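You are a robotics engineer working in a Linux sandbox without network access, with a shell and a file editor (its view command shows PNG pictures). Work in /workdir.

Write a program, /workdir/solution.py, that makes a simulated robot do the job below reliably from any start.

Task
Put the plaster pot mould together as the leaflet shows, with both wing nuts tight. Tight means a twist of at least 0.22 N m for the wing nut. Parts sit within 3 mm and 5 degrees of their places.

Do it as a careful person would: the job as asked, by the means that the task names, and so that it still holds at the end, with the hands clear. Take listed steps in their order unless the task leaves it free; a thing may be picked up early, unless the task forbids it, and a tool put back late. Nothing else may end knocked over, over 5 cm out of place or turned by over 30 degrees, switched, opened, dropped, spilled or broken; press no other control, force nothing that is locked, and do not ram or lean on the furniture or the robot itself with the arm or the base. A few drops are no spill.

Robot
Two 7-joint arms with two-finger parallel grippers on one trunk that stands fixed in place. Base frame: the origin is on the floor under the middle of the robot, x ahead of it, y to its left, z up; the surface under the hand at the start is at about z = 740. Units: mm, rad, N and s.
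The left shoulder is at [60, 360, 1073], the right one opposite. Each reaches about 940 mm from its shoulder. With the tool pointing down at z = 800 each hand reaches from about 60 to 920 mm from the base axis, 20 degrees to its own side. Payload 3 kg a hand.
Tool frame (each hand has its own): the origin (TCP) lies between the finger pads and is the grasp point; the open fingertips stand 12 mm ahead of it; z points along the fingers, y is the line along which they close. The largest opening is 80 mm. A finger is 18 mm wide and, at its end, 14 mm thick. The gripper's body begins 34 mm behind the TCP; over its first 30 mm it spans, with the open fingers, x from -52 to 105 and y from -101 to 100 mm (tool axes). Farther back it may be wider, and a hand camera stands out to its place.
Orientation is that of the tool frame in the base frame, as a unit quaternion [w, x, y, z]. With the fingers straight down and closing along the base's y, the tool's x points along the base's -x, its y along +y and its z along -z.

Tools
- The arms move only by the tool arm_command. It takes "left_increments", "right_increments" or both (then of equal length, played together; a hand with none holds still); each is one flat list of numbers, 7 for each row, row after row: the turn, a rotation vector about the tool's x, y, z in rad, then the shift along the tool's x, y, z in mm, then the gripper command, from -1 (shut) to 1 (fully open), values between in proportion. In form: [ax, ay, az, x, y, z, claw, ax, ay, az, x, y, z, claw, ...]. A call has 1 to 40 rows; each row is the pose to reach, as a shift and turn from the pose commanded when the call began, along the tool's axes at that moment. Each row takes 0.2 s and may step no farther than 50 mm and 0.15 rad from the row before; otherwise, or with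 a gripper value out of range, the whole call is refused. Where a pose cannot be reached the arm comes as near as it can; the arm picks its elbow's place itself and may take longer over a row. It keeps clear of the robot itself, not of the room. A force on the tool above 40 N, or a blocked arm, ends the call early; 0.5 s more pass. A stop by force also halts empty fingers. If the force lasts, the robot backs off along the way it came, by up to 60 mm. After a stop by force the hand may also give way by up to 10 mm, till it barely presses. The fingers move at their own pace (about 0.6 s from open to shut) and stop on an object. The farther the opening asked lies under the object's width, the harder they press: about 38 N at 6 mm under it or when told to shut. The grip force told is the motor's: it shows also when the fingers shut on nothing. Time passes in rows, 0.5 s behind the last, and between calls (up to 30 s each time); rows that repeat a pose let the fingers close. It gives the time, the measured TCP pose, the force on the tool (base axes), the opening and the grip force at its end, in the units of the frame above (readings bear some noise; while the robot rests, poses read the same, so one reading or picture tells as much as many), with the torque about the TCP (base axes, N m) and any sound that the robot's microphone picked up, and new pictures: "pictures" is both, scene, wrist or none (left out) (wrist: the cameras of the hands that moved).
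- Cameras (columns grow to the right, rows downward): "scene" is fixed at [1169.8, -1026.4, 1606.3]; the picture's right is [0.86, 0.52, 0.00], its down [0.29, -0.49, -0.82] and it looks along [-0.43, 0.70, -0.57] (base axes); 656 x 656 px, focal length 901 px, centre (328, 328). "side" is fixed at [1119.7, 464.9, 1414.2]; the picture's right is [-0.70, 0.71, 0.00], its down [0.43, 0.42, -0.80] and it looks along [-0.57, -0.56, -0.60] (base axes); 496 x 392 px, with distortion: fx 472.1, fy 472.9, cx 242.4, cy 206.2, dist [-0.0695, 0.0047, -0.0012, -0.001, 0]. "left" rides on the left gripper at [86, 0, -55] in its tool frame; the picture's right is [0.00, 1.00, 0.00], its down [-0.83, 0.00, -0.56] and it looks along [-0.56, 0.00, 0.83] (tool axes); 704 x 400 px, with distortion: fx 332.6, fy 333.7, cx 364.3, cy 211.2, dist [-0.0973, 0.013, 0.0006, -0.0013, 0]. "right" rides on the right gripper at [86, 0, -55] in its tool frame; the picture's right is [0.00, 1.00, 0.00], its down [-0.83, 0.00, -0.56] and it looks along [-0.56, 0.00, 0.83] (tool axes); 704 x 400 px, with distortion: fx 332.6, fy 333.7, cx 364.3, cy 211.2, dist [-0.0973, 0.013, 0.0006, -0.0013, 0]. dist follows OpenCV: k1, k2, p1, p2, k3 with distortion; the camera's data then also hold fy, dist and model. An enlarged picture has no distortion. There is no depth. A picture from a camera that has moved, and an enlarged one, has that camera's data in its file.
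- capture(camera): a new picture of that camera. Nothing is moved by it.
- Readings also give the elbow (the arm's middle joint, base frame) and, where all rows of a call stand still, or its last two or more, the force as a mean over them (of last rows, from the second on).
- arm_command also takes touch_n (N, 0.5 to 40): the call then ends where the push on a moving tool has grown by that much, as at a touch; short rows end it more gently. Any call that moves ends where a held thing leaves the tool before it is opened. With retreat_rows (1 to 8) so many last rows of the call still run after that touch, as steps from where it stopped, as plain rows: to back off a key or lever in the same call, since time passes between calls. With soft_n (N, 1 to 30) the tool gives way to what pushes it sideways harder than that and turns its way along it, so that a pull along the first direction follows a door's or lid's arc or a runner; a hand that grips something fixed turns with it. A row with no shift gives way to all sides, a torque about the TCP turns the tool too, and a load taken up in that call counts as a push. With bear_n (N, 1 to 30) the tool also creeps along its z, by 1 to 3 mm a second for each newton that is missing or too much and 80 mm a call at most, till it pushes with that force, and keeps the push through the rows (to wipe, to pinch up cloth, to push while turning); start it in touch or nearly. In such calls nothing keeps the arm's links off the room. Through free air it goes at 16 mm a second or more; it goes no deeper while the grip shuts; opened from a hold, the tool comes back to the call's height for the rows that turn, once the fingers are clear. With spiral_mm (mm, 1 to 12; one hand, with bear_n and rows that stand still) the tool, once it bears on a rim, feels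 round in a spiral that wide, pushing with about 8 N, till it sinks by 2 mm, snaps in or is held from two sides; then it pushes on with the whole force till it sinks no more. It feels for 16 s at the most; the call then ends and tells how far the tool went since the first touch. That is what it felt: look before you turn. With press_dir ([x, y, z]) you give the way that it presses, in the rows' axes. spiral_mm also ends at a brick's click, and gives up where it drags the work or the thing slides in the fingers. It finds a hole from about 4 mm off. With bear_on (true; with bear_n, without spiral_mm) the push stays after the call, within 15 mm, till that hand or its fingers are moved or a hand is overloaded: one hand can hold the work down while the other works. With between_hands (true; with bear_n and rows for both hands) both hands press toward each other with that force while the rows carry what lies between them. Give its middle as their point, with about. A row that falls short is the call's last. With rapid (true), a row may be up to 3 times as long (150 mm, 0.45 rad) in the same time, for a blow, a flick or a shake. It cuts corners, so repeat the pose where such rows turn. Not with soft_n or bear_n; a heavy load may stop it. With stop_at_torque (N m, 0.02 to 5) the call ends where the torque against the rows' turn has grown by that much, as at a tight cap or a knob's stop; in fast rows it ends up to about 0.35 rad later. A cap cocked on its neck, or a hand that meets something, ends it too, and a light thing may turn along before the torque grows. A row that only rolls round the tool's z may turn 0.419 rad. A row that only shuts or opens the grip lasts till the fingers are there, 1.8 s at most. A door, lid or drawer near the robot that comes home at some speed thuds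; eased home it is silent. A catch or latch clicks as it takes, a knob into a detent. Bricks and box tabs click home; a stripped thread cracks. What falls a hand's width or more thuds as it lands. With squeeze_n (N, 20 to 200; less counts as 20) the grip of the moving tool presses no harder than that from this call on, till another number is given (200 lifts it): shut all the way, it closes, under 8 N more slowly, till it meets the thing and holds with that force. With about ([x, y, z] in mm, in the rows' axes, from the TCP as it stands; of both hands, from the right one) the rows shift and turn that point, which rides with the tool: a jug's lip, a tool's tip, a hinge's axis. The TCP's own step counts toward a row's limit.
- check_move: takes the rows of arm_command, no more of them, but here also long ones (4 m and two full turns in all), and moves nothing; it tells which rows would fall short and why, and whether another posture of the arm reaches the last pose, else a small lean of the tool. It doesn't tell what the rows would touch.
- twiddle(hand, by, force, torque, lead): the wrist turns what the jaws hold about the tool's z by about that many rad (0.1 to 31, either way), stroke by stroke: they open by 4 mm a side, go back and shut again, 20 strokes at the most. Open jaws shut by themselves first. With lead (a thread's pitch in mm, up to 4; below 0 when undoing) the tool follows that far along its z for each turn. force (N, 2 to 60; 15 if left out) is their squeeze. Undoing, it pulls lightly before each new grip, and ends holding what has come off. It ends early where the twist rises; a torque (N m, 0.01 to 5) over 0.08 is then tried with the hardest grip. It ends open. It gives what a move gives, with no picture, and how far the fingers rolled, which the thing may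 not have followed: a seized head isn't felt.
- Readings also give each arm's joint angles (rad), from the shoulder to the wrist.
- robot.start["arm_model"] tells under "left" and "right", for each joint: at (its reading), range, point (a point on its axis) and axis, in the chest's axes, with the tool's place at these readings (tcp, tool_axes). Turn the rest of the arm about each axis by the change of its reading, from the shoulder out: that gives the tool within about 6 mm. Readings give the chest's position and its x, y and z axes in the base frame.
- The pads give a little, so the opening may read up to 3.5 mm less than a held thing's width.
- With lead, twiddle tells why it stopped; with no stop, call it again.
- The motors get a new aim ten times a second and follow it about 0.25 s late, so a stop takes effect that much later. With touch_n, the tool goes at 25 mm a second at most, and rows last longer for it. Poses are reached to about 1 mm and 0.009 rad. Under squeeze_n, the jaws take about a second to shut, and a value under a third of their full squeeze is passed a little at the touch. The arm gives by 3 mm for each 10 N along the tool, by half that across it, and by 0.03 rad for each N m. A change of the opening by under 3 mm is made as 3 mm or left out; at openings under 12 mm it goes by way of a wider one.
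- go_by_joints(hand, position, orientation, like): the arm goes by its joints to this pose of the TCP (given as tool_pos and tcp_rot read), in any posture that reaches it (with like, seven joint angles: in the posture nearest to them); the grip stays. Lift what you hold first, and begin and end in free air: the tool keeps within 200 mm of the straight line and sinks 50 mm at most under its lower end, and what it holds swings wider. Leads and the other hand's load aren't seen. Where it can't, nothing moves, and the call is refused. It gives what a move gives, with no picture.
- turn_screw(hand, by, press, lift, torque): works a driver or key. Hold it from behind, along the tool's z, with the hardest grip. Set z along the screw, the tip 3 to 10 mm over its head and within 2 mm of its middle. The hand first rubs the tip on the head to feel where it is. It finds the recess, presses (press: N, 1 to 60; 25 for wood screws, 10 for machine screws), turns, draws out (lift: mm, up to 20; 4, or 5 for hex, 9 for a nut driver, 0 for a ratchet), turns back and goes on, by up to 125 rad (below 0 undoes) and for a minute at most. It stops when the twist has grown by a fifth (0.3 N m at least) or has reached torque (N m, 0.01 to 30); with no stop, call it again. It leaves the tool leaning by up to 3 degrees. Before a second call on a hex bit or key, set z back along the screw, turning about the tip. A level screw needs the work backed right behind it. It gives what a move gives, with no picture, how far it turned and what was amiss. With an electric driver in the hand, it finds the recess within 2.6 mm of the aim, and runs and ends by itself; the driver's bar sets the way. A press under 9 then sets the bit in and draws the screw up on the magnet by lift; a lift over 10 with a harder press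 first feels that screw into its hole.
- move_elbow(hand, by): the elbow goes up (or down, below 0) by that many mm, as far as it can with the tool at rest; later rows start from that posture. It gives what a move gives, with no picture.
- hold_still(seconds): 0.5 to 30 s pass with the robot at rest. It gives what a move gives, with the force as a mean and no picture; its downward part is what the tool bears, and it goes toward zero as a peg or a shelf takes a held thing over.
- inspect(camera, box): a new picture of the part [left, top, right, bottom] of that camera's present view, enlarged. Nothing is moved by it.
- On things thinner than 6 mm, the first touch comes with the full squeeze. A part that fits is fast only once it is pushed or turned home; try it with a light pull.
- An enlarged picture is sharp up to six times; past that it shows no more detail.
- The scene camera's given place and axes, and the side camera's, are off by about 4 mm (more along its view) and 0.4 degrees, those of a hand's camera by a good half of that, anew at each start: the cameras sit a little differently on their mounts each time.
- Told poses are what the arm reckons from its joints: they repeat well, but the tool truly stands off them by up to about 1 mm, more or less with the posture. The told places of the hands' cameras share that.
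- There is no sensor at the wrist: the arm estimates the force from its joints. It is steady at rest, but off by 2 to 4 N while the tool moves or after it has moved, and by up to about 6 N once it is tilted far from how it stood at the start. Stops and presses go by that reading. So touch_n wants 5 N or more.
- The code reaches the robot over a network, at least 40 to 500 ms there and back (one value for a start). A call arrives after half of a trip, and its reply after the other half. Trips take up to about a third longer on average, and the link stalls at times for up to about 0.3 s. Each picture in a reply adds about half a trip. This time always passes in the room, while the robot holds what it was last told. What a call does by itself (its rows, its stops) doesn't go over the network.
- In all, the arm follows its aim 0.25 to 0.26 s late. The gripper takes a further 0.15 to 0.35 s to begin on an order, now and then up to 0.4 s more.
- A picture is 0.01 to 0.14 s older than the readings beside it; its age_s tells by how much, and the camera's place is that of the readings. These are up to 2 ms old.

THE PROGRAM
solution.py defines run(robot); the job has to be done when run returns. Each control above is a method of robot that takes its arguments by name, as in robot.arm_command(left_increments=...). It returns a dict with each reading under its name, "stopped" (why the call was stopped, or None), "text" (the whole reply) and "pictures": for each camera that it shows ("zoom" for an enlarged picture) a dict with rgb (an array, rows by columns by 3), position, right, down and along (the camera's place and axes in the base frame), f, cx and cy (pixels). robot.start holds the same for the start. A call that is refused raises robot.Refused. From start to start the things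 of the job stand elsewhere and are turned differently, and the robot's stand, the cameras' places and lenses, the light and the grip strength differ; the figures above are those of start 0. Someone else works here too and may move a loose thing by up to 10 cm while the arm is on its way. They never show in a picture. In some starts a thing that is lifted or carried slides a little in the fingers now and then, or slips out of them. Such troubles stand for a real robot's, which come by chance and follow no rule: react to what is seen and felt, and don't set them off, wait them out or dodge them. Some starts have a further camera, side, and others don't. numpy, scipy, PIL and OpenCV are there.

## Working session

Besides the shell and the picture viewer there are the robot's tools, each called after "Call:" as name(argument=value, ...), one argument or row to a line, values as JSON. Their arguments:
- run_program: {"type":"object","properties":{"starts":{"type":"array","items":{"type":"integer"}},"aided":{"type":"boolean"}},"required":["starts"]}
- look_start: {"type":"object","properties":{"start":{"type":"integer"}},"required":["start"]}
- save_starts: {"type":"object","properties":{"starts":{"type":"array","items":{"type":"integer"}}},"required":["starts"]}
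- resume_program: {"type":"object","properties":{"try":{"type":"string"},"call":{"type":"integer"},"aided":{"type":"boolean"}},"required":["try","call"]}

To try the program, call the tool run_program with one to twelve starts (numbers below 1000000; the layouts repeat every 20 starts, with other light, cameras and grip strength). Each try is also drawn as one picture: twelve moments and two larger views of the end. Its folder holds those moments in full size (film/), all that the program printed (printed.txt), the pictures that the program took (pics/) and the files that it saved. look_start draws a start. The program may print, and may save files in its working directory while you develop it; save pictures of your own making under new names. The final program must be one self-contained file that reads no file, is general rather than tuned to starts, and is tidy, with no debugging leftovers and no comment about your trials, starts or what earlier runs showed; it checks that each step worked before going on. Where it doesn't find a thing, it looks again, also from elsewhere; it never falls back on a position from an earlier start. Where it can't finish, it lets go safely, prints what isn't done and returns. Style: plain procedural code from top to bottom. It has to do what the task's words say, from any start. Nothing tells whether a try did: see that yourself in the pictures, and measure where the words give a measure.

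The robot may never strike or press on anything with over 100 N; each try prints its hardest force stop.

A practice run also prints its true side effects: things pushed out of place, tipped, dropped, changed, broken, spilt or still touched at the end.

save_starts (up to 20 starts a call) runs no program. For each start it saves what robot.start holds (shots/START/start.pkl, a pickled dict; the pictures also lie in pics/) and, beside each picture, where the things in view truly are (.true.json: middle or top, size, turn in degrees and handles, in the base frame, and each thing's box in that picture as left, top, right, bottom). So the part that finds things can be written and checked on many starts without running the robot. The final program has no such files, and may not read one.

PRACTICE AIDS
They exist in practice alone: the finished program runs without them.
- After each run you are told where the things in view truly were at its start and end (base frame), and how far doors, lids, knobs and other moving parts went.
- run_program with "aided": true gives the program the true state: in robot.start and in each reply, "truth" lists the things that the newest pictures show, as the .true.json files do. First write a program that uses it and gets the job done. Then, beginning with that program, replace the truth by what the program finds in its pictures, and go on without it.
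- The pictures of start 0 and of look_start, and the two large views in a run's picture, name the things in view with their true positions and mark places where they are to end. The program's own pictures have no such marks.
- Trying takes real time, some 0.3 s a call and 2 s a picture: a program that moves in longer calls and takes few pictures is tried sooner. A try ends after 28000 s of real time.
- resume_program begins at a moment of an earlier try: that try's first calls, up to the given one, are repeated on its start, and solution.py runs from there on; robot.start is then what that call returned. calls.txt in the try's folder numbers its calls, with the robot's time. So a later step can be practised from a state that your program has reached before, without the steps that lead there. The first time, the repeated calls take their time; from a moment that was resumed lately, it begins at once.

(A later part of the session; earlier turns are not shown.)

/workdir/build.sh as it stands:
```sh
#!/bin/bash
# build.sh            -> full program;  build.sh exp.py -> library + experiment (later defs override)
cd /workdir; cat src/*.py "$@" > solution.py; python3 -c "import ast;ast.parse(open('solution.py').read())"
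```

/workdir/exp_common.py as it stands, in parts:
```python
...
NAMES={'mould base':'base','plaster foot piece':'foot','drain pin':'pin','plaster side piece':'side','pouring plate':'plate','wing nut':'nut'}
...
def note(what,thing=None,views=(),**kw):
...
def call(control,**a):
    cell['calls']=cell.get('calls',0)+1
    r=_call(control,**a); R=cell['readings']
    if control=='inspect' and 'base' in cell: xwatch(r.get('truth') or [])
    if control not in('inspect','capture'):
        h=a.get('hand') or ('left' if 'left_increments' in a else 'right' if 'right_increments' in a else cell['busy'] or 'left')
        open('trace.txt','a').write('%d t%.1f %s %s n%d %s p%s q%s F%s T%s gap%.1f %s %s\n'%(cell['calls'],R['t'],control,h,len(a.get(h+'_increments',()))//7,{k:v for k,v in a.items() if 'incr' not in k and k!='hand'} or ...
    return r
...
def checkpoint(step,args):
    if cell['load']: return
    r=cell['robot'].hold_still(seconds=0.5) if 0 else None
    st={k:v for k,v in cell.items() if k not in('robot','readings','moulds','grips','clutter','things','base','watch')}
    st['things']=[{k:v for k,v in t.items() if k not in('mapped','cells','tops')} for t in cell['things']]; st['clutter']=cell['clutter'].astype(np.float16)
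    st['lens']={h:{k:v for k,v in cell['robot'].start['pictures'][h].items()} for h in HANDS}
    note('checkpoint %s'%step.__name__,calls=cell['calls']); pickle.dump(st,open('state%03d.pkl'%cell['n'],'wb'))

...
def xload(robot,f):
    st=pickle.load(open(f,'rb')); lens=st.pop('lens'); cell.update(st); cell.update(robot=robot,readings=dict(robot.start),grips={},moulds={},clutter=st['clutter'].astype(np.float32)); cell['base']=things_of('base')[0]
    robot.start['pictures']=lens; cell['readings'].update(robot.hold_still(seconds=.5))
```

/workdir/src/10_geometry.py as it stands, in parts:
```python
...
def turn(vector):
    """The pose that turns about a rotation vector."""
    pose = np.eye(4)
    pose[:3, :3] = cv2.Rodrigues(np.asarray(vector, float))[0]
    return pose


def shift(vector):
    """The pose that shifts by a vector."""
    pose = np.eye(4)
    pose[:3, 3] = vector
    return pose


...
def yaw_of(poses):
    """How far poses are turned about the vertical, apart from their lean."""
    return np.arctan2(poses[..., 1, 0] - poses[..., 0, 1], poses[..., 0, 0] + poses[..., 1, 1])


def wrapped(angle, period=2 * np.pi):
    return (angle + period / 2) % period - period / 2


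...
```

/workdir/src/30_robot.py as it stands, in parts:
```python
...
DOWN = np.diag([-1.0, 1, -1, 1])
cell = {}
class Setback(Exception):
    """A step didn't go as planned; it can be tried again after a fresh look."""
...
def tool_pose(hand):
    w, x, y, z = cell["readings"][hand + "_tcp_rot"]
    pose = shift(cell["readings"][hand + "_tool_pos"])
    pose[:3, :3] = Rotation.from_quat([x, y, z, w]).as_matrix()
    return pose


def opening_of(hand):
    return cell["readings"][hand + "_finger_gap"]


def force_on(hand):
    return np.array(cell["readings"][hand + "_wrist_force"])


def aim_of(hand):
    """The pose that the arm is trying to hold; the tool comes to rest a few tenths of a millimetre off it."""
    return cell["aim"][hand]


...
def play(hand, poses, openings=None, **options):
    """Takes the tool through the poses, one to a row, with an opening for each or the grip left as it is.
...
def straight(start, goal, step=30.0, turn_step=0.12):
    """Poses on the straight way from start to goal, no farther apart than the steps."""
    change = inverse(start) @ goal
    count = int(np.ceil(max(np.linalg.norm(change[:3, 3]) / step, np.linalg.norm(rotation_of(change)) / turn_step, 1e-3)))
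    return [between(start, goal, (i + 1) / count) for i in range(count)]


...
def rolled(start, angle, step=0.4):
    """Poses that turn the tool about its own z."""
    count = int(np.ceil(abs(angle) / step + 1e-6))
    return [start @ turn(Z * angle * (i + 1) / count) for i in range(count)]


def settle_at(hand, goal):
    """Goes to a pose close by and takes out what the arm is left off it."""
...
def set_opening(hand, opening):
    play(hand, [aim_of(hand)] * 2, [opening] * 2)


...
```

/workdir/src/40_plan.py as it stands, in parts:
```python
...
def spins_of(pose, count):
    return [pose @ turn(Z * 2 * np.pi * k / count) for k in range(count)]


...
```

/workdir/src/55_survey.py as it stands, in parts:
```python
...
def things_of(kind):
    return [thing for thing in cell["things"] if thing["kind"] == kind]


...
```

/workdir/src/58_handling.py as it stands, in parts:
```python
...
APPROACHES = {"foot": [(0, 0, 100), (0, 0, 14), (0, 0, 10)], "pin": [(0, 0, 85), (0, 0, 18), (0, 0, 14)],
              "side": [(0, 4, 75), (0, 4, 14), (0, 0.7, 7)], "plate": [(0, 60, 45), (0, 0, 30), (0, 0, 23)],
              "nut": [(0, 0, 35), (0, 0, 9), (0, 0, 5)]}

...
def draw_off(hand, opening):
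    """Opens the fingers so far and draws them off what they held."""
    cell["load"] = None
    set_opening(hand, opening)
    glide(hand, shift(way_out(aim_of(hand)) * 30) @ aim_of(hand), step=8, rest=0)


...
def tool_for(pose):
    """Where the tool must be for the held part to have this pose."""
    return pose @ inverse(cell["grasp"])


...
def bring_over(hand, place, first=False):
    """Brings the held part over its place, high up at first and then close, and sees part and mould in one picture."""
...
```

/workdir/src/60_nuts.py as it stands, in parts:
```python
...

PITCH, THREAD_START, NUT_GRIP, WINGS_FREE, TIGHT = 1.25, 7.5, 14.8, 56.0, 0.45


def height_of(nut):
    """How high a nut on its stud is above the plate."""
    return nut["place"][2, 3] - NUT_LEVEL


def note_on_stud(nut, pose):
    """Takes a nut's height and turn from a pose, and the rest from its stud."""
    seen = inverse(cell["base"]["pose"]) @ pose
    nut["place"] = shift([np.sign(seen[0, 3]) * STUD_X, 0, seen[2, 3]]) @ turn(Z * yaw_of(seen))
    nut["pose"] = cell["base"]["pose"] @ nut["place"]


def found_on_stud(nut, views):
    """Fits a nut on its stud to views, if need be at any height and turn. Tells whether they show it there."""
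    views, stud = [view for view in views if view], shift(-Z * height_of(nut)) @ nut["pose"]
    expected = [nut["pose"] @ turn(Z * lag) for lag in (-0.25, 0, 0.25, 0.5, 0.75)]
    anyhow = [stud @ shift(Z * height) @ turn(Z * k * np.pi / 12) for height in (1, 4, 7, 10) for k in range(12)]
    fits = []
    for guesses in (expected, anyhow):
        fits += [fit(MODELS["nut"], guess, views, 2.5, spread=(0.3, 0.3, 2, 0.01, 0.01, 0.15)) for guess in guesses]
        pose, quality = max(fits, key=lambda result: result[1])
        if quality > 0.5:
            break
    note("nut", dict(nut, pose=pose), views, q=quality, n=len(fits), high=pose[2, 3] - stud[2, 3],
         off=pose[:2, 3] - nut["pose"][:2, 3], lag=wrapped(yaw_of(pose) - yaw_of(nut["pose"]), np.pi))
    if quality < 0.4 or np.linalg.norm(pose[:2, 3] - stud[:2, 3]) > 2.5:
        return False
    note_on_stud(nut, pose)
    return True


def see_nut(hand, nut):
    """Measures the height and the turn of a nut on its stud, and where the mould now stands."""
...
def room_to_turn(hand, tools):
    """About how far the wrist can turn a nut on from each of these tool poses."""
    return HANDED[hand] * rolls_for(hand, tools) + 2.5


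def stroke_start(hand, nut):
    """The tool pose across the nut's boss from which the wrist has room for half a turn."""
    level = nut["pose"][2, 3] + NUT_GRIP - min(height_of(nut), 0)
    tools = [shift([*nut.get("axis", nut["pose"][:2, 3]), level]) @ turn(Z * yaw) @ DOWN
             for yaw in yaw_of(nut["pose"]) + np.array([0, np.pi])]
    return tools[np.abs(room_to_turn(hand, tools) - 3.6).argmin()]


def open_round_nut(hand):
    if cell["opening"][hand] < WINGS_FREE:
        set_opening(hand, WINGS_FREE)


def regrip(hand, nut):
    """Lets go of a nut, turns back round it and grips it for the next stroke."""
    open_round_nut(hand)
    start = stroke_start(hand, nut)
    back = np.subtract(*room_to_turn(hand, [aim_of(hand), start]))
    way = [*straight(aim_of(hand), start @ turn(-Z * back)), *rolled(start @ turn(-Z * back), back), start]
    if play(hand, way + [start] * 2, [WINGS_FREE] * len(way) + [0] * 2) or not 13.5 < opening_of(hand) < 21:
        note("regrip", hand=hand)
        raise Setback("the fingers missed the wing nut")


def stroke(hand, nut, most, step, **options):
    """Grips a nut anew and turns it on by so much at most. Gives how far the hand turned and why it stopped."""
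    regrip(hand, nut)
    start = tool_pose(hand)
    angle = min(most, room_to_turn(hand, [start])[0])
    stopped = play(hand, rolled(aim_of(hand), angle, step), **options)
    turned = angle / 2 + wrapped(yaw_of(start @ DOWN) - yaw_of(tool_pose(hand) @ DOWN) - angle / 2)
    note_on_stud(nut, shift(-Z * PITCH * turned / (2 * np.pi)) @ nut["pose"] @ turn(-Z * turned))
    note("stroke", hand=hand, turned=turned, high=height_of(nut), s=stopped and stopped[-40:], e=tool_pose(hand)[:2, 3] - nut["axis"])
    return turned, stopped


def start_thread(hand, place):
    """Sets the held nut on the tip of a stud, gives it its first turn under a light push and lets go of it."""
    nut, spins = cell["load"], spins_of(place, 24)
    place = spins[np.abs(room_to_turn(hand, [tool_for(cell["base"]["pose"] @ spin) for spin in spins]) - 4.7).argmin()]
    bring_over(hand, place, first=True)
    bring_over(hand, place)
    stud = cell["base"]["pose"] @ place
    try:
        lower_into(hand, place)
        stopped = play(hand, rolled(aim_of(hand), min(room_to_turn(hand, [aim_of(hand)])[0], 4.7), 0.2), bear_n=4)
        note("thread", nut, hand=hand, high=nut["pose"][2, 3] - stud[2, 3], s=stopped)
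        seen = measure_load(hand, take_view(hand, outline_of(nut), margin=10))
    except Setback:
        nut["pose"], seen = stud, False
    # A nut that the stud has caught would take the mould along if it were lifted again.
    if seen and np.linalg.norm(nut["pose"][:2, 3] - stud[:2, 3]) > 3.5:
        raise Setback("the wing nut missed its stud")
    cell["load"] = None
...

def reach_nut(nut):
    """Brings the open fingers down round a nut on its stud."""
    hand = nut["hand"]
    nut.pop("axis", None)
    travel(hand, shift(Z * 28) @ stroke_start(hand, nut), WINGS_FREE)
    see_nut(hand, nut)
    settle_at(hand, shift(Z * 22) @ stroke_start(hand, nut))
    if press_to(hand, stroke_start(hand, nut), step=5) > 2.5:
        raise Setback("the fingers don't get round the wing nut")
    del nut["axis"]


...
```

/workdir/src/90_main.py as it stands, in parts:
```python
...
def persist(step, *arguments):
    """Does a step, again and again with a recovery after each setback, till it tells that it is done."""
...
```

```bash
cd /workdir; for n in 1 12 10; do echo == $n; awk '/checkpoint tighten/{f=1} f' runs/026_start$n/log.txt | grep "tighten \|probe\|TRUE.*base\|>>>\|stroke" | sed 's/ p \[[^]]*\]//; s/s [^[]*e \[/e [/; s/rel.*//' | cut -c1-130 | head -42; done
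```

```text
== 1
169 t621 stroke F [0.5 0.5 2.3] Tz 0.04 gap 16.9 turned 1.3 high 1.14 e [0.44 0.28]
172 t621 tighten F [0.5 0.5 2.3] Tz 0.04 gap 16.9 total 1.31 lag -0.01
173 t633 stroke F [-0.1 0.9 2.5] Tz -0.08 gap 17.2 turned 1.3 high 0.71 e [ 0.14 -0.32]
176 t633 tighten F [-0.1 0.9 2.5] Tz -0.08 gap 17.2 total 2.6 lag 0.0
177 t646 stroke F [0. 0.3 2.1] Tz 0.17 gap 17.2 turned 1.3 high 0.22 e [ 0.34 -0.62]
180 t646 tighten F [0. 0.3 2.1] Tz 0.17 gap 17.2 total 3.9 lag 0.01
181 t658 stroke F [ 3.3 -1.8 2.7] Tz 0.02 gap 17.1 turned 1.3 high 0.26 e [-0.06 -0.12]
184 t658 tighten F [ 3.3 -1.8 2.7] Tz 0.02 gap 17.1 total 5.21 lag -0.01
185 t672 stroke F [-1. -0.1 4.4] Tz 0.31 gap 16.5 turned 1.29 high -0.36 e [-0.16 -0.32]
188 t672 tighten F [-1. -0.1 4.4] Tz 0.31 gap 16.5 total 5.92 lag 0.58
189 t683 stroke F [-1. -1. 2.3] Tz 0.13 gap 16.8 turned 0.71 high 0.05 e [-0.26 -0.32]
192 t683 tighten F [-1. -1. 2.3] Tz 0.13 gap 16.8 total 6.03 lag 0.6
197 t705 stroke F [-1.3 0.6 5.2] Tz 0.44 gap 16.6 turned 1.29 high -0.03 e [-0.11 0.18]
200 t705 tighten F [-1.3 0.6 5.2] Tz 0.44 gap 16.6 total 0.69 lag 0.6
201 t719 stroke F [0.7 0. 1.2] Tz 0.04 gap 16.6 turned 0.79 high 0.03 e [0.09 0.18]
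204 t719 tighten F [0.7 0. 1.2] Tz 0.04 gap 16.6 total 0.88 lag 0.59
209 t736 stroke F [0.9 0.6 2.6] Tz 0.06 gap 16.8 turned 0.61 high 0.03 e [ 0.13 -0.1 ]
212 t736 tighten F [0.9 0.6 2.6] Tz 0.06 gap 16.8 total 0.0 lag 0.61
213 t748 probe 0.000:0.06 0.000:0.13 0.008:0.19 0.016:0.35 0.025:0.35 0.033:0.31 0.043:0.27 0.053:0.30 0.064:0.47
218 t766 stroke F [1.7 1.5 2.6] Tz 0.12 gap 16.9 turned 0.68 high -0.24 e [-0.33 0.09]
221 t766 tighten F [1.7 1.5 2.6] Tz 0.12 gap 16.9 total 0.07 lag 0.61
222 t778 probe 0.000:0.12 0.006:0.26 0.014:0.41 0.022:0.42 0.028:0.39 0.038:0.32 0.050:0.34 0.058:0.54 0.066:0.57
>>> The mould is put together and both wing nuts are tight.
== 12
199 t871 stroke F [-0.4 -3.1 -1.2] Tz 0.02 gap 17.1 turned 1.3 high 0.81 e [-0.06 -0.68]
202 t871 tighten F [-0.4 -3.1 -1.2] Tz 0.02 gap 17.1 total 1.29 lag 0.0
203 t885 stroke F [-0.7 -0.4 -1.7] Tz 0.23 gap 17.1 turned 1.3 high -0.09 e [ 0.04 -0.08]
206 t885 tighten F [-0.7 -0.4 -1.7] Tz 0.23 gap 17.1 total 2.6 lag -0.0
207 t901 stroke F [ 0.5 1.3 -1.4] Tz 0.18 gap 16.8 turned 0.8 high -0.48 e [-0.06 -0.28]
210 t901 tighten F [ 0.5 1.3 -1.4] Tz 0.18 gap 16.8 total 3.38 lag 0.02
211 t914 stroke F [-0.4 -0.8 2.4] Tz 0.45 gap 16.5 turned 1.28 high 0.0 e [-0.46 -0.28]
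214 t914 tighten F [-0.4 -0.8 2.4] Tz 0.45 gap 16.5 total 4.06 lag 0.6
215 t926 stroke F [ 0.8 0.7 -2.1] Tz 0.01 gap 16.2 turned 0.72 high -0.44 e [0.14 0.02]
218 t926 tighten F [ 0.8 0.7 -2.1] Tz 0.01 gap 16.2 total 4.18 lag 0.6
223 t950 stroke F [-2.9 -2.8 0.8] Tz 0.31 gap 15.7 turned 1.29 high 0.22 e [-0.22 -0.66]
226 t950 tighten F [-2.9 -2.8 0.8] Tz 0.31 gap 15.7 total 0.89 lag 0.4
227 t964 stroke F [ 1.3 -1. 1.4] Tz 0.07 gap 15.7 turned 1.3 high -0.71 e [0.78 0.14]
230 t964 tighten F [ 1.3 -1. 1.4] Tz 0.07 gap 15.7 total 1.78 lag 0.41
231 t978 stroke F [ 0.2 -0.6 -2.8] Tz -0.15 gap 15.7 turned 0.88 high -0.4 e [ 0.28 -0.06]
234 t978 tighten F [ 0.2 -0.6 -2.8] Tz -0.15 gap 15.7 total 2.26 lag 0.4
239 t1003 stroke F [-0.2 0. -0.6] Tz 0.05 gap 16.2 turned 0.58 high -0.22 e [0.17 0.45]
   TRUE t1003 base (654.0, 2.0, 794.0, 0) 
242 t1003 tighten F [-0.2 0. -0.6] Tz 0.05 gap 16.2 total -0.0 lag 0.58
243 t1014 probe 0.000:0.05 0.000:0.31 0.008:0.38 0.016:0.41 0.023:0.33 0.031:0.35 0.044:0.51
248 t1037 stroke F [-0.1 -0.8 0.3] Tz -0.15 gap 15.7 turned 0.69 high 0.01 e [ 0.37 -0.71]
251 t1037 tighten F [-0.1 -0.8 0.3] Tz -0.15 gap 15.7 total 0.26 lag 0.43
252 t1051 probe 0.000:-0.15 0.004:0.03 0.010:0.06 0.024:0.15 0.038:0.14 0.050:0.06 0.064:0.16 0.076:0.19 0.088:0.20
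257 t1070 stroke F [-1.8 -0.1 -2.5] Tz 0.01 gap 16.2 turned 0.58 high -0.27 e [-0.12 -0.49]
260 t1070 tighten F [-1.8 -0.1 -2.5] Tz 0.01 gap 16.2 total -0.01 lag 0.59
261 t1085 probe 0.000:0.01 0.004:0.39 0.010:0.43 0.017:0.42 0.023:0.33 0.030:0.39 0.043:0.38 0.054:0.41 0.064:0.46
266 t1110 stroke F [ 0.3 0.2 -1.9] Tz 0.19 gap 16.5 turned 1.03 high -0.3 e [ 0.37 -0.47]
269 t1110 tighten F [ 0.3 0.2 -1.9] Tz 0.19 gap 16.5 total 0.43 lag 0.61
270 t1124 probe 0.000:0.19 0.000:0.49 0.004:0.34 0.013:0.40 0.019:0.48 0.028:0.63 0.043:0.47 0.052:0.45 0.061:0.46
   TRUE t1130 base (657.0, 4.0, 794.0, 0) 
>>> Trying again: the mould is no longer where it was.
278 t1154 stroke F [ 0.1 -0.3 0.1] Tz -0.02 gap 16.2 turned 0.54 high -0.31 e [0.19 0.57]
281 t1154 tighten F [ 0.1 -0.3 0.1] Tz -0.02 gap 16.2 total -0.01 lag 0.55
282 t1169 probe 0.000:-0.02 0.008:0.28 0.016:0.23 0.027:0.30 0.034:0.28 0.043:0.29 0.052:0.43 0.061:0.29 0.068:0.40
287 t1190 stroke F [-1. 0.1 0.4] Tz 0.13 gap 15.7 turned 0.46 high -0.53 e [ 0.37 -0.3 ]
290 t1190 tighten F [-1. 0.1 0.4] Tz 0.13 gap 15.7 total -0.0 lag 0.46
291 t1204 probe 0.000:0.13 0.009:0.42 0.017:0.30 0.025:0.35 0.036:0.29 0.049:0.32 0.058:0.14 0.075:0.08 0.085:0.25
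296 t1222 stroke F [ 1.6 0.4 -0.2] Tz 0.12 gap 16.0 turned 0.47 high -0.28 e [-0.09 -0.08]
299 t1222 tighten F [ 1.6 0.4 -0.2] Tz 0.12 gap 16.0 total -0.01 lag 0.48
300 t1236 probe 0.000:0.12 -0.002:0.35 0.007:0.44 0.016:0.46 0.024:0.37 0.034:0.32 0.041:0.32 0.052:0.32 0.068:0.25
>>> The mould is put together and both wing nuts are tight.
== 10
189 t810 stroke F [ 1. 1.2 -0.4] Tz 0.01 gap 17.0 turned 1.3 high 0.26 e [-0.02 0.26]
192 t810 tighten F [ 1. 1.2 -0.4] Tz 0.01 gap 17.0 total 1.28 lag 0.02
193 t825 stroke F [1.6 0.8 0. ] Tz -0.15 gap 17.0 turned 1.29 high -0.15 e [0.18 0.16]
196 t825 tighten F [1.6 0.8 0. ] Tz -0.15 gap 17.0 total 2.59 lag -0.02
197 t839 stroke F [-1. -0.6 3.6] Tz -0.13 gap 16.0 turned 1.3 high -0.25 e [0.08 0.06]
200 t839 tighten F [-1. -0.6 3.6] Tz -0.13 gap 16.0 total 3.65 lag 0.24
201 t853 stroke F [ 1.6 -0.3 0.7] Tz -0.07 gap 16.3 turned 1.09 high -0.4 e [ 0.38 -0.04]
204 t853 tighten F [ 1.6 -0.3 0.7] Tz -0.07 gap 16.3 total 4.15 lag 0.59
211 t883 stroke F [0.3 2.3 1.7] Tz -0.01 gap 16.8 turned 1.3 high -0.22 e [0.25 0.09]
214 t883 tighten F [0.3 2.3 1.7] Tz -0.01 gap 16.8 total 1.3 lag -0.0
215 t896 stroke F [ 2.5 1.7 -0.2] Tz 0.05 gap 17.2 turned 1.29 high -0.2 e [ 0.05 -0.01]
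218 t896 tighten F [ 2.5 1.7 -0.2] Tz 0.05 gap 17.2 total 2.59 lag -0.0
219 t912 stroke F [2. 0.7 1.7] Tz 0.14 gap 15.6 turned 1.29 high -0.63 e [0.05 0.19]
222 t912 tighten F [2. 0.7 1.7] Tz 0.14 gap 15.6 total 3.46 lag 0.42
223 t924 stroke F [0.6 0.1 1. ] Tz -0.03 gap 16.5 turned 0.74 high -0.01 e [0.05 0.39]
226 t924 tighten F [0.6 0.1 1. ] Tz -0.03 gap 16.5 total 3.6 lag 0.6
231 t944 stroke F [0.9 2.3 0.2] Tz -0.09 gap 16.0 turned 0.51 high -0.56 e [ 0.14 -0.87]
234 t944 tighten F [0.9 2.3 0.2] Tz -0.09 gap 16.0 total -0.01 lag 0.51
235 t957 probe 0.000:-0.09 0.000:0.15 0.006:0.17 0.014:0.18 0.021:0.17 0.031:0.11 0.041:0.23 0.051:0.18 0.064:0.11
240 t978 stroke F [0.7 0.8 0.9] Tz -0.16 gap 15.6 turned 0.45 high 0.12 e [ 0.55 -0.31]
>>> Trying again: a wing nut isn't to be seen on its stud.
249 t1008 stroke F [ 2.3 2.1 -1.6] Tz 0.06 gap 16.2 turned 0.58 high -0.52 e [ 0.39 -0.29]
252 t1008 tighten F [ 2.3 2.1 -1.6] Tz 0.06 gap 16.2 total -0.01 lag 0.59
253 t1016 probe 0.000:0.06 0.001:0.49 0.006:0.38 0.011:0.48 0.017:0.41 0.031:0.58
258 t1036 stroke F [0.4 0.3 2.5] Tz 0.12 gap 15.6 turned 0.48 high 0.13 e [ 0.08 -0.2 ]
261 t1036 tighten F [0.4 0.3 2.5] Tz 0.12 gap 15.6 total 0.01 lag 0.48
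262 t1049 probe 0.000:0.12 0.000:0.36 0.006:0.48 0.012:0.46 0.018:0.44 0.026:0.40 0.036:0.39 0.048:0.41 0.058:0.36
267 t1068 stroke F [1.9 1.9 1.2] Tz 0.00 gap 16.3 turned 0.59 high -0.55 e [ 0.16 -0.16]
270 t1068 tighten F [1.9 1.9 1.2] Tz 0.00 gap 16.3 total -0.01 lag 0.6
271 t1076 probe 0.000:0.00 0.003:0.32 0.008:0.40 0.014:0.40 0.020:0.41 0.034:0.47
>>> The mould is put together and both wing nuts are tight.
```

```bash
cd /workdir; python3 - <<'E'
s=open('src/60_nuts.py').read()
a=s.index('def open_round_nut'); b=s.index('def reach_nut')
s=s[:a]+'''def regrip(hand, nut):
    """Opens the fingers clear of a nut's wings, turns back round it and closes them loosely round its boss."""
    start = stroke_start(hand, nut)
    back = np.subtract(*room_to_turn(hand, [aim_of(hand), start]))
    way = [aim_of(hand)] * 2 + [*straight(aim_of(hand), start @ turn(-Z * back)), *rolled(start @ turn(-Z * back), back), start]
    if play(hand, way + [start] * 2, [WINGS_FREE] * len(way) + [LOOSE_GRIP] * 2) or opening_of(hand) > LOOSE_GRIP + 3:
        note("regrip", hand=hand)
        raise Setback("the fingers missed the wing nut")


def slack_of(hand, nut):
    """How far the hand can still turn before its fingers meet the nut's wings."""
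    return SLACK + wrapped(yaw_of(tool_pose(hand) @ DOWN) - yaw_of(nut["pose"]), np.pi)


def push_wings(hand, nut, angle, step=0.4, **options):
    """Turns a nut on by its wings, by so much at most. Gives the reason for a stop, if there was one."""
    start, slack = tool_pose(hand), slack_of(hand, nut)
    angle = min(angle + slack, room_to_turn(hand, [start])[0])
    poses = rolled(aim_of(hand), angle, step)
    stopped = play(hand, poses, **options)
    turned = max(angle / 2 + wrapped(yaw_of(start @ DOWN) - yaw_of(tool_pose(hand) @ DOWN) - angle / 2) - slack, 0)
    note_on_stud(nut, shift(-Z * PITCH * turned / (2 * np.pi)) @ nut["pose"] @ turn(-Z * turned))
    note("stroke", hand=hand, turned=turned, high=height_of(nut), s=stopped and stopped[-40:], e=tool_pose(hand)[:2, 3] - nut["axis"])
    return stopped


def start_thread(hand, place):
    """Lets the held nut slide onto the tip of a stud between loose fingers, and gives it its first turn."""
    nut, spins = cell["load"], spins_of(place, 24)
    place = spins[np.abs(room_to_turn(hand, [tool_for(cell["base"]["pose"] @ spin) for spin in spins]) - 4.7).argmin()]
    bring_over(hand, place, first=True)
    for _ in range(3):
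        bring_over(hand, place)
        if np.linalg.norm((nut["pose"] - cell["base"]["pose"] @ place)[:2, 3]) < 0.8:
            break
    settle_at(hand, tool_for(cell["base"]["pose"] @ place @ shift(APPROACHES["nut"][2])))
    note("drop", nut, hand=hand, off=(nut["pose"] - cell["base"]["pose"] @ place)[:3, 3])
    cell["load"], nut["hand"] = None, hand
    set_opening(hand, LOOSE_GRIP)
    note_on_stud(nut, cell["base"]["pose"] @ place)
    nut["axis"] = nut["pose"][:2, 3].copy()
    push_wings(hand, nut, 4.0, 0.3)


def run_down(nut, leave=0.6):
    """Turns a nut down its stud till it is so high above the plate, and sees that it follows."""
    hand, stalls = nut["hand"], 0
    see_nut(hand, nut)
    while height_of(nut) > leave + 0.15:
        before = height_of(nut)
        for _ in range(1 if before > 6 else 3):
            left = (height_of(nut) - leave) / PITCH * 2 * np.pi
            if left > 0.5:
                regrip(hand, nut)
                if push_wings(hand, nut, min(left, np.pi)):
                    raise Setback("a wing nut jams on its stud")
        expected = height_of(nut)
        see_nut(hand, nut)
        stalls = stalls + 1 if height_of(nut) - expected > max(0.45, 0.6 * (before - expected)) else 0
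        if stalls > 2:
            raise Setback("a wing nut doesn't run down its stud")


'''+s[b:]
s=s.replace('''PITCH, THREAD_START, NUT_GRIP, WINGS_FREE, TIGHT = 1.25, 7.5, 14.8, 56.0, 0.45
''','''PITCH, THREAD_START, NUT_GRIP, TIGHT = 1.25, 7.5, 14.8, 0.45

# The fingers turn a nut by its wings without clamping it, so that the arm can't jolt the mould: the opening
# for that, the one that clears the wings, and how far the hand turns from square till the fingers meet the wings.
LOOSE_GRIP, WINGS_FREE, SLACK = 24.0, 56.0, 0.77
''')
s=s.replace('''    """The tool pose across the nut's boss from which the wrist has room for half a turn."""''','''    """The tool pose across the nut's boss, a little short of its wings, from which the wrist has room for half a turn."""''')
s=s.replace("for yaw in yaw_of(nut[\"pose\"]) + np.array([0, np.pi])]","for yaw in yaw_of(nut[\"pose\"]) - 0.25 + np.array([0, np.pi])]")
s=s.replace("room_to_turn(hand, tools) - 3.6)","room_to_turn(hand, tools) - 3.8)")
s=s.replace("for lag in (-0.25, 0, 0.25, 0.5, 0.75)]","for lag in (0, -0.25, 0.25)]")
open('src/60_nuts.py','w').write(s)
s=open('src/58_handling.py').read()
s=s.replace('"nut": [(0, 0, 35), (0, 0, 9), (0, 0, 5)]','"nut": [(0, 0, 35), (0, 0, 7), (0, 0, 4.2)]')
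open('src/58_handling.py','w').write(s)
E
cat > exp_pop.py <<'E'
def tr(r):
    return ' '.join('%s%s/%d'%(NAMES[t['name']][0],tuple(int(c) for c in t['centre']),t['yaw']) for t in r.get('truth') or [] if NAMES.get(t['name']) in('base','nut') and t['centre'][2]>780)
def curve(nut,steps,**o):
    hand=nut['hand']; reach_nut(nut); see_nut(hand,nut); regrip(hand,nut); out=open('curve.txt','a'); out.write('nut high %.2f %s\n'%(height_of(nut),o))
    cell['robot'].inspect(camera='scene',box=[0,0,656,656])
    y0=yaw_of(tool_pose(hand)@DOWN); sl=slack_of(hand,nut); a=0
    for k,d in enumerate(steps):
        t=aim_of(hand)@turn(Z*d); a+=d
        s=play(hand,rolled(aim_of(hand),d,.05)+[t]*4,**o); r=dict(cell['readings']); h=call('hold_still',seconds=1.0)
        out.write('%.2f %.2f T %.2f %.2f F%s g%.1f %s %s\n'%(a-sl,wrapped(y0-yaw_of(tool_pose(hand)@DOWN))-sl,r[hand+'_wrist_torque'][2],h[hand+'_wrist_torque'][2],force_on(hand),opening_of(hand),tr(h),(s or '')[:30])); out.flush()
        b=[t for t in h.get('truth') or [] if t['name']=='mould base']
        if k==0: b0=b[0]['yaw']; open('keys.txt','w').write(h['text']+'\n'+r['text'])
        if abs(b[0]['yaw']-b0)>4 or h[hand+'_wrist_torque'][2]>.8: break
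    note_on_stud(nut,shift(nut['pose'][:3,3])@turn(Z*(yaw_of(tool_pose(hand)@DOWN)+SLACK))); see_nut(hand,nut)
    draw_off(hand,WINGS_FREE)
def run(robot):
    xload(robot,'/workdir/runs/026_start8/state096.pkl')
    for nut in things_of('nut'): persist(screw_on,nut)
    checkpoint(run,())
    a,b=things_of('nut')
    curve(b,[.1,.1,.2]+[.3]*9); curve(a,[.1,.1,.2]+[.2]*14); curve(b,[.1,.1,.2]+[.1]*20); curve(a,[.1,.1,.2]+[.1]*20)
E
./build.sh exp_common.py exp_pop.py
```

```text
(no output)
```

Call:
resume_program(
  try="026_start8",
  call=212,
  aided=true,
)

```text
start 8: the program crashed; ended at 780 s after 187 calls; force stops 0; side effects: mould nut0 is still touched; picture: runs/029_start8/film.png
truly, at the start (base frame, mm): mould base middle [741.0, 43.0, 794.0], turned -161.0 degrees; plaster foot piece middle [748.0, 308.0, 763.0], turned -88.0 degrees; drain pin middle [640.0, 236.0, 764.0], turned -131.0 degrees; plaster side piece middle [828.0, 311.0, 775.0], turned 92.0 degrees; drain pin middle [627.0, 336.0, 755.0], turned 165.0 degrees; plaster side piece middle [706.0, -145.0, 775.0], turned 86.0 degrees; pouring plate middle [823.0, -215.0, 767.0], turned -94.0 degrees; wing nut middle [648.0, -133.0, 760.0], turned -17.0 degrees; wing nut middle [654.0, -301.0, 760.0], turned -111.0 degrees; ware board middle [749.0, -210.0, 750.0], turned -94.0 degrees; tea towel middle [733.0, -504.0, 758.0], its own corners [[726.0, -490.0, 741.0], [680.0, -596.0, 745.0], [689.0, -589.0, 754.0], [842.0, -428.0, 741.0]], 30% lying open; ware board middle [753.0, 308.0, 752.0], turned -88.0 degrees
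truly, at the end (base frame, mm): mould base middle [704.0, 21.0, 794.0], turned -167.0 degrees; plaster foot piece middle [704.0, 21.0, 774.0], turned 13.0 degrees; plaster side piece middle [707.0, 7.0, 808.0], turned -167.0 degrees; plaster side piece middle [701.0, 35.0, 808.0], turned 13.0 degrees; pouring plate middle [703.0, 21.0, 834.0], turned -167.0 degrees; wing nut middle [626.0, 4.0, 851.0], turned 127.0 degrees; wing nut middle [782.0, 39.0, 851.0], turned 169.0 degrees; ware board middle [749.0, -210.0, 750.0], turned -94.0 degrees; ware board middle [753.0, 308.0, 752.0], turned -88.0 degrees; leaflet middle [1016.0, 23.0, 873.0], turned -92.0 degrees
truly, parts that move: pink mailer left inner wall turns from 90 (shut) to 0 (open) degrees: 0 at the start, 0 to 0 on the way, 0 at the end; pink mailer left outer wall turns from 90 (shut) to 0 (open) degrees: -0 at the start, -0 to -0 on the way, -0 at the end; pink mailer left front ear turns from 90 (shut) to 0 (open) degrees: -0 at the start, -0 to -0 on the way, -0 at the end
Traceback (most recent call last):
  File "solution.py", line 1944, in run
    curve(b,[.1,.1,.2]+[.3]*9); curve(a,[.1,.1,.2]+[.2]*14); curve(b,[.1,.1,.2]+[.1]*20); curve(a,[.1,.1,.2]+[.1]*20)
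                                ~~~~~^^^^^^^^^^^^^^^^^^^^^^
  File "solution.py", line 1937, in curve
    note_on_stud(nut,shift(nut['pose'][:3,3])@turn(Z*(yaw_of(tool_pose(hand)@DOWN)+SLACK))); see_nut(hand,nut)
                                                                                             ~~~~~~~^^^^^^^^^^
  File "solution.py", line 1540, in see_nut
    raise Setback("the mould is no longer where it was")
<run_path>.Setback: the mould is no longer where it was
```

```bash
cd /workdir; ls; ls src; wc -l src/*.py; cat runs/029_start8/curve.txt; cat runs/029_start8/keys.txt
```

```text
__pycache__
build.sh
devlib.py
dimfit.py
exp1.py
exp2.py
exp3.py
exp4.py
exp5.py
exp6.py
exp7.py
exp_common.py
exp_grip.py
exp_pop.py
gridview.py
lg.sh
montage.py
offl.py
old
padfit.py
pics
runs
shots
solution.py
src
start0
surveys
t_b2.py
t_base.py
t_c.py
t_col.py
t_d2.py
t_d3.py
t_det.py
t_lay.py
t_m.py
t_p2.py
t_p3.py
t_plan.py
t_post.py
t_post2.py
tmp
10_geometry.py
15_models.py
20_vision.py
30_robot.py
35_map.py
37_search.py
40_plan.py
50_moves.py
55_survey.py
58_handling.py
60_nuts.py
90_main.py
  210 src/10_geometry.py
   81 src/15_models.py
  128 src/20_vision.py
  177 src/30_robot.py
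  182 src/35_map.py
  181 src/37_search.py
  160 src/40_plan.py
  129 src/50_moves.py
  101 src/55_survey.py
  144 src/58_handling.py
  162 src/60_nuts.py
  151 src/90_main.py
 1806 total
nut high 0.84 {}
-0.42 -0.42 T 0.03 0.03 F[-0.1  1.1 -0.3] g23.8 b(701, 31, 794)/-160 n(626, 3, 851)/-136 n(776, 58, 852)/-38 
-0.32 -0.32 T -0.03 -0.04 F[-0.4  0.3 -0.4] g23.8 b(701, 31, 794)/-160 n(626, 3, 851)/-136 n(776, 58, 852)/-38 
-0.12 -0.12 T -0.17 -0.17 F[-0.5  0.6 -0.6] g23.8 b(701, 31, 794)/-160 n(626, 3, 851)/-136 n(776, 58, 852)/-38 
0.18 0.18 T 0.00 0.01 F[ 1.5  0.8 -0.1] g23.8 b(701, 31, 794)/-160 n(626, 3, 851)/-136 n(776, 58, 852)/-48 
0.48 0.47 T 0.09 0.10 F[1.6 0.7 0.1] g23.8 b(701, 31, 794)/-160 n(626, 3, 851)/-136 n(776, 58, 852)/-64 
0.78 0.78 T -0.03 -0.01 F[1.2 0.3 0.2] g24.1 b(701, 31, 794)/-160 n(626, 3, 851)/-136 n(776, 58, 852)/-81 
1.08 1.08 T -0.01 0.00 F[-0.3  0.8  0. ] g24.1 b(701, 31, 794)/-160 n(626, 3, 851)/-136 n(776, 58, 852)/-98 
1.38 1.38 T 0.01 0.01 F[0.4 0.3 0.6] g24.1 b(701, 31, 794)/-160 n(626, 3, 851)/-136 n(776, 58, 852)/-115 
1.68 1.68 T -0.03 -0.01 F[ 0.7 -0.3  0.1] g24.1 b(701, 31, 794)/-160 n(626, 3, 851)/-136 n(776, 58, 852)/-132 
1.98 1.98 T -0.04 -0.04 F[-0.5  1.7  1.1] g24.1 b(701, 31, 794)/-160 n(626, 3, 851)/-136 n(776, 58, 852)/-149 
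2.28 2.28 T -0.16 -0.15 F[0.6 1.1 0.3] g24.1 b(701, 31, 794)/-160 n(626, 3, 851)/-136 n(776, 58, 851)/-167 
2.58 2.57 T -0.09 -0.09 F[0.1 0.5 0.4] g24.1 b(701, 31, 794)/-160 n(626, 3, 851)/-136 n(776, 58, 851)/176 
nut high -0.26 {}
-0.42 -0.42 T 0.00 0.01 F[ 1.2 -0.1  1.7] g23.8 b(701, 31, 794)/-160 n(626, 3, 851)/-136 n(776, 58, 851)/176 
-0.32 -0.32 T -0.07 -0.07 F[ 1.4 -1.7  1.1] g23.8 b(701, 31, 794)/-160 n(626, 3, 851)/-136 n(776, 58, 851)/176 
-0.12 -0.12 T -0.04 -0.05 F[0.5 0.3 1. ] g23.8 b(701, 31, 794)/-160 n(626, 3, 851)/-136 n(776, 58, 851)/176 
0.08 0.07 T 0.01 0.01 F[1.  0.  0.7] g23.8 b(701, 31, 794)/-160 n(626, 3, 851)/-138 n(776, 58, 851)/176 
0.28 0.28 T 0.01 0.02 F[-0.9  2.5  1.5] g23.8 b(701, 31, 794)/-160 n(626, 3, 851)/-150 n(776, 58, 851)/176 
0.48 0.48 T 0.03 0.03 F[-1.9  2.6  0.8] g23.8 b(701, 31, 794)/-160 n(626, 3, 851)/-161 n(776, 58, 851)/176 
0.68 0.68 T 0.03 0.02 F[-0.7  1.1  0.3] g24.1 b(701, 31, 794)/-160 n(626, 3, 851)/-172 n(776, 58, 851)/176 
0.88 0.88 T 0.09 0.07 F[-1.1  0.8  1.4] g21.6 b(701, 31, 794)/-160 n(626, 3, 851)/173 n(776, 58, 851)/176 
1.08 1.08 T 0.27 0.20 F[ 2.8  5.3 -1.8] g22.3 b(701, 31, 794)/-160 n(626, 3, 851)/163 n(776, 58, 851)/176 
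1.28 1.27 T 0.24 0.15 F[1.4 5.2 0.2] g22.7 b(701, 31, 794)/-160 n(626, 3, 851)/153 n(776, 58, 851)/176 
1.48 1.47 T 0.44 0.39 F[ 3.3  6.3 -1.4] g23.8 b(701, 29, 794)/-161 n(626, 3, 851)/143 n(777, 54, 851)/175 
1.68 1.68 T 0.01 0.01 F[ 4.4  0.5 -0.5] g24.5 b(704, 21, 794)/-167 n(626, 4, 851)/127 n(782, 39, 851)/169 
t: 737.6
left_tool_pos: [470.1, 499.8, 1090.0]
left_tcp_rot: [0.0, -0.001, 1.0, -0.003]
left_wrist_force: [0.7, 0.1, 0.4]
left_mean force: [0.75, 0.11, 0.37]
left_wrist_torque: [-0.22, 0.12, -0.17]
left_finger_gap: 79.9
left_grip_force: 0.0
left_joint angles: [-0.504, -0.365, 0.161, 2.4, 0.07, 1.105, -0.384]
left_elbow: [35.0, 331.0, 1397.2]
right_tool_pos: [625.3, 2.7, 853.8]
right_tcp_rot: [0.0, 0.977, 0.211, 0.002]
right_wrist_force: [1.2, -0.1, 1.7]
right_mean force: [1.15, -0.04, 1.64]
right_wrist_torque: [0.05, 0.3, 0.01]
right_finger_gap: 23.8
right_grip_force: 0.2
right_joint angles: [0.293, 0.67, 0.314, 1.717, -0.274, 0.794, -2.831]
right_elbow: [298.8, -261.0, 1271.9]
chest position: [0.2, 0.1, 1073.1]
chest axes: [[1.0, 0.0, 0.0], [0.0, 1.0, 0.0], [0.0, 0.0, 1.0]]
t: 736.0
left_tool_pos: [470.1, 499.8, 1090.0]
left_tcp_rot: [0.0, -0.001, 1.0, -0.003]
left_wrist_force: [0.8, 0.1, 0.3]
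left_mean force: [0.73, 0.11, 0.35]
left_wrist_torque: [-0.21, 0.12, -0.17]
left_finger_gap: 79.9
left_grip_force: 0.0
left_joint angles: [-0.504, -0.365, 0.161, 2.4, 0.07, 1.105, -0.384]
left_elbow: [35.0, 331.0, 1397.2]
right_tool_pos: [625.3, 2.7, 853.8]
right_tcp_rot: [0.0, 0.977, 0.211, 0.002]
right_wrist_force: [1.2, -0.1, 1.6]
right_mean force: [1.48, 0.14, 1.16]
right_wrist_torque: [0.05, 0.3, 0.0]
right_finger_gap: 23.8
right_grip_force: 0.1
right_joint angles: [0.293, 0.67, 0.314, 1.717, -0.274, 0.794, -2.831]
right_elbow: [298.8, -261.0, 1271.9]
right joints allow a turn about the tool's z of: [5.585, -1.047]
chest position: [0.2, 0.1, 1073.1]
chest axes: [[1.0, 0.0, 0.0], [0.0, 1.0, 0.0], [0.0, 0.0, 1.0]]
```

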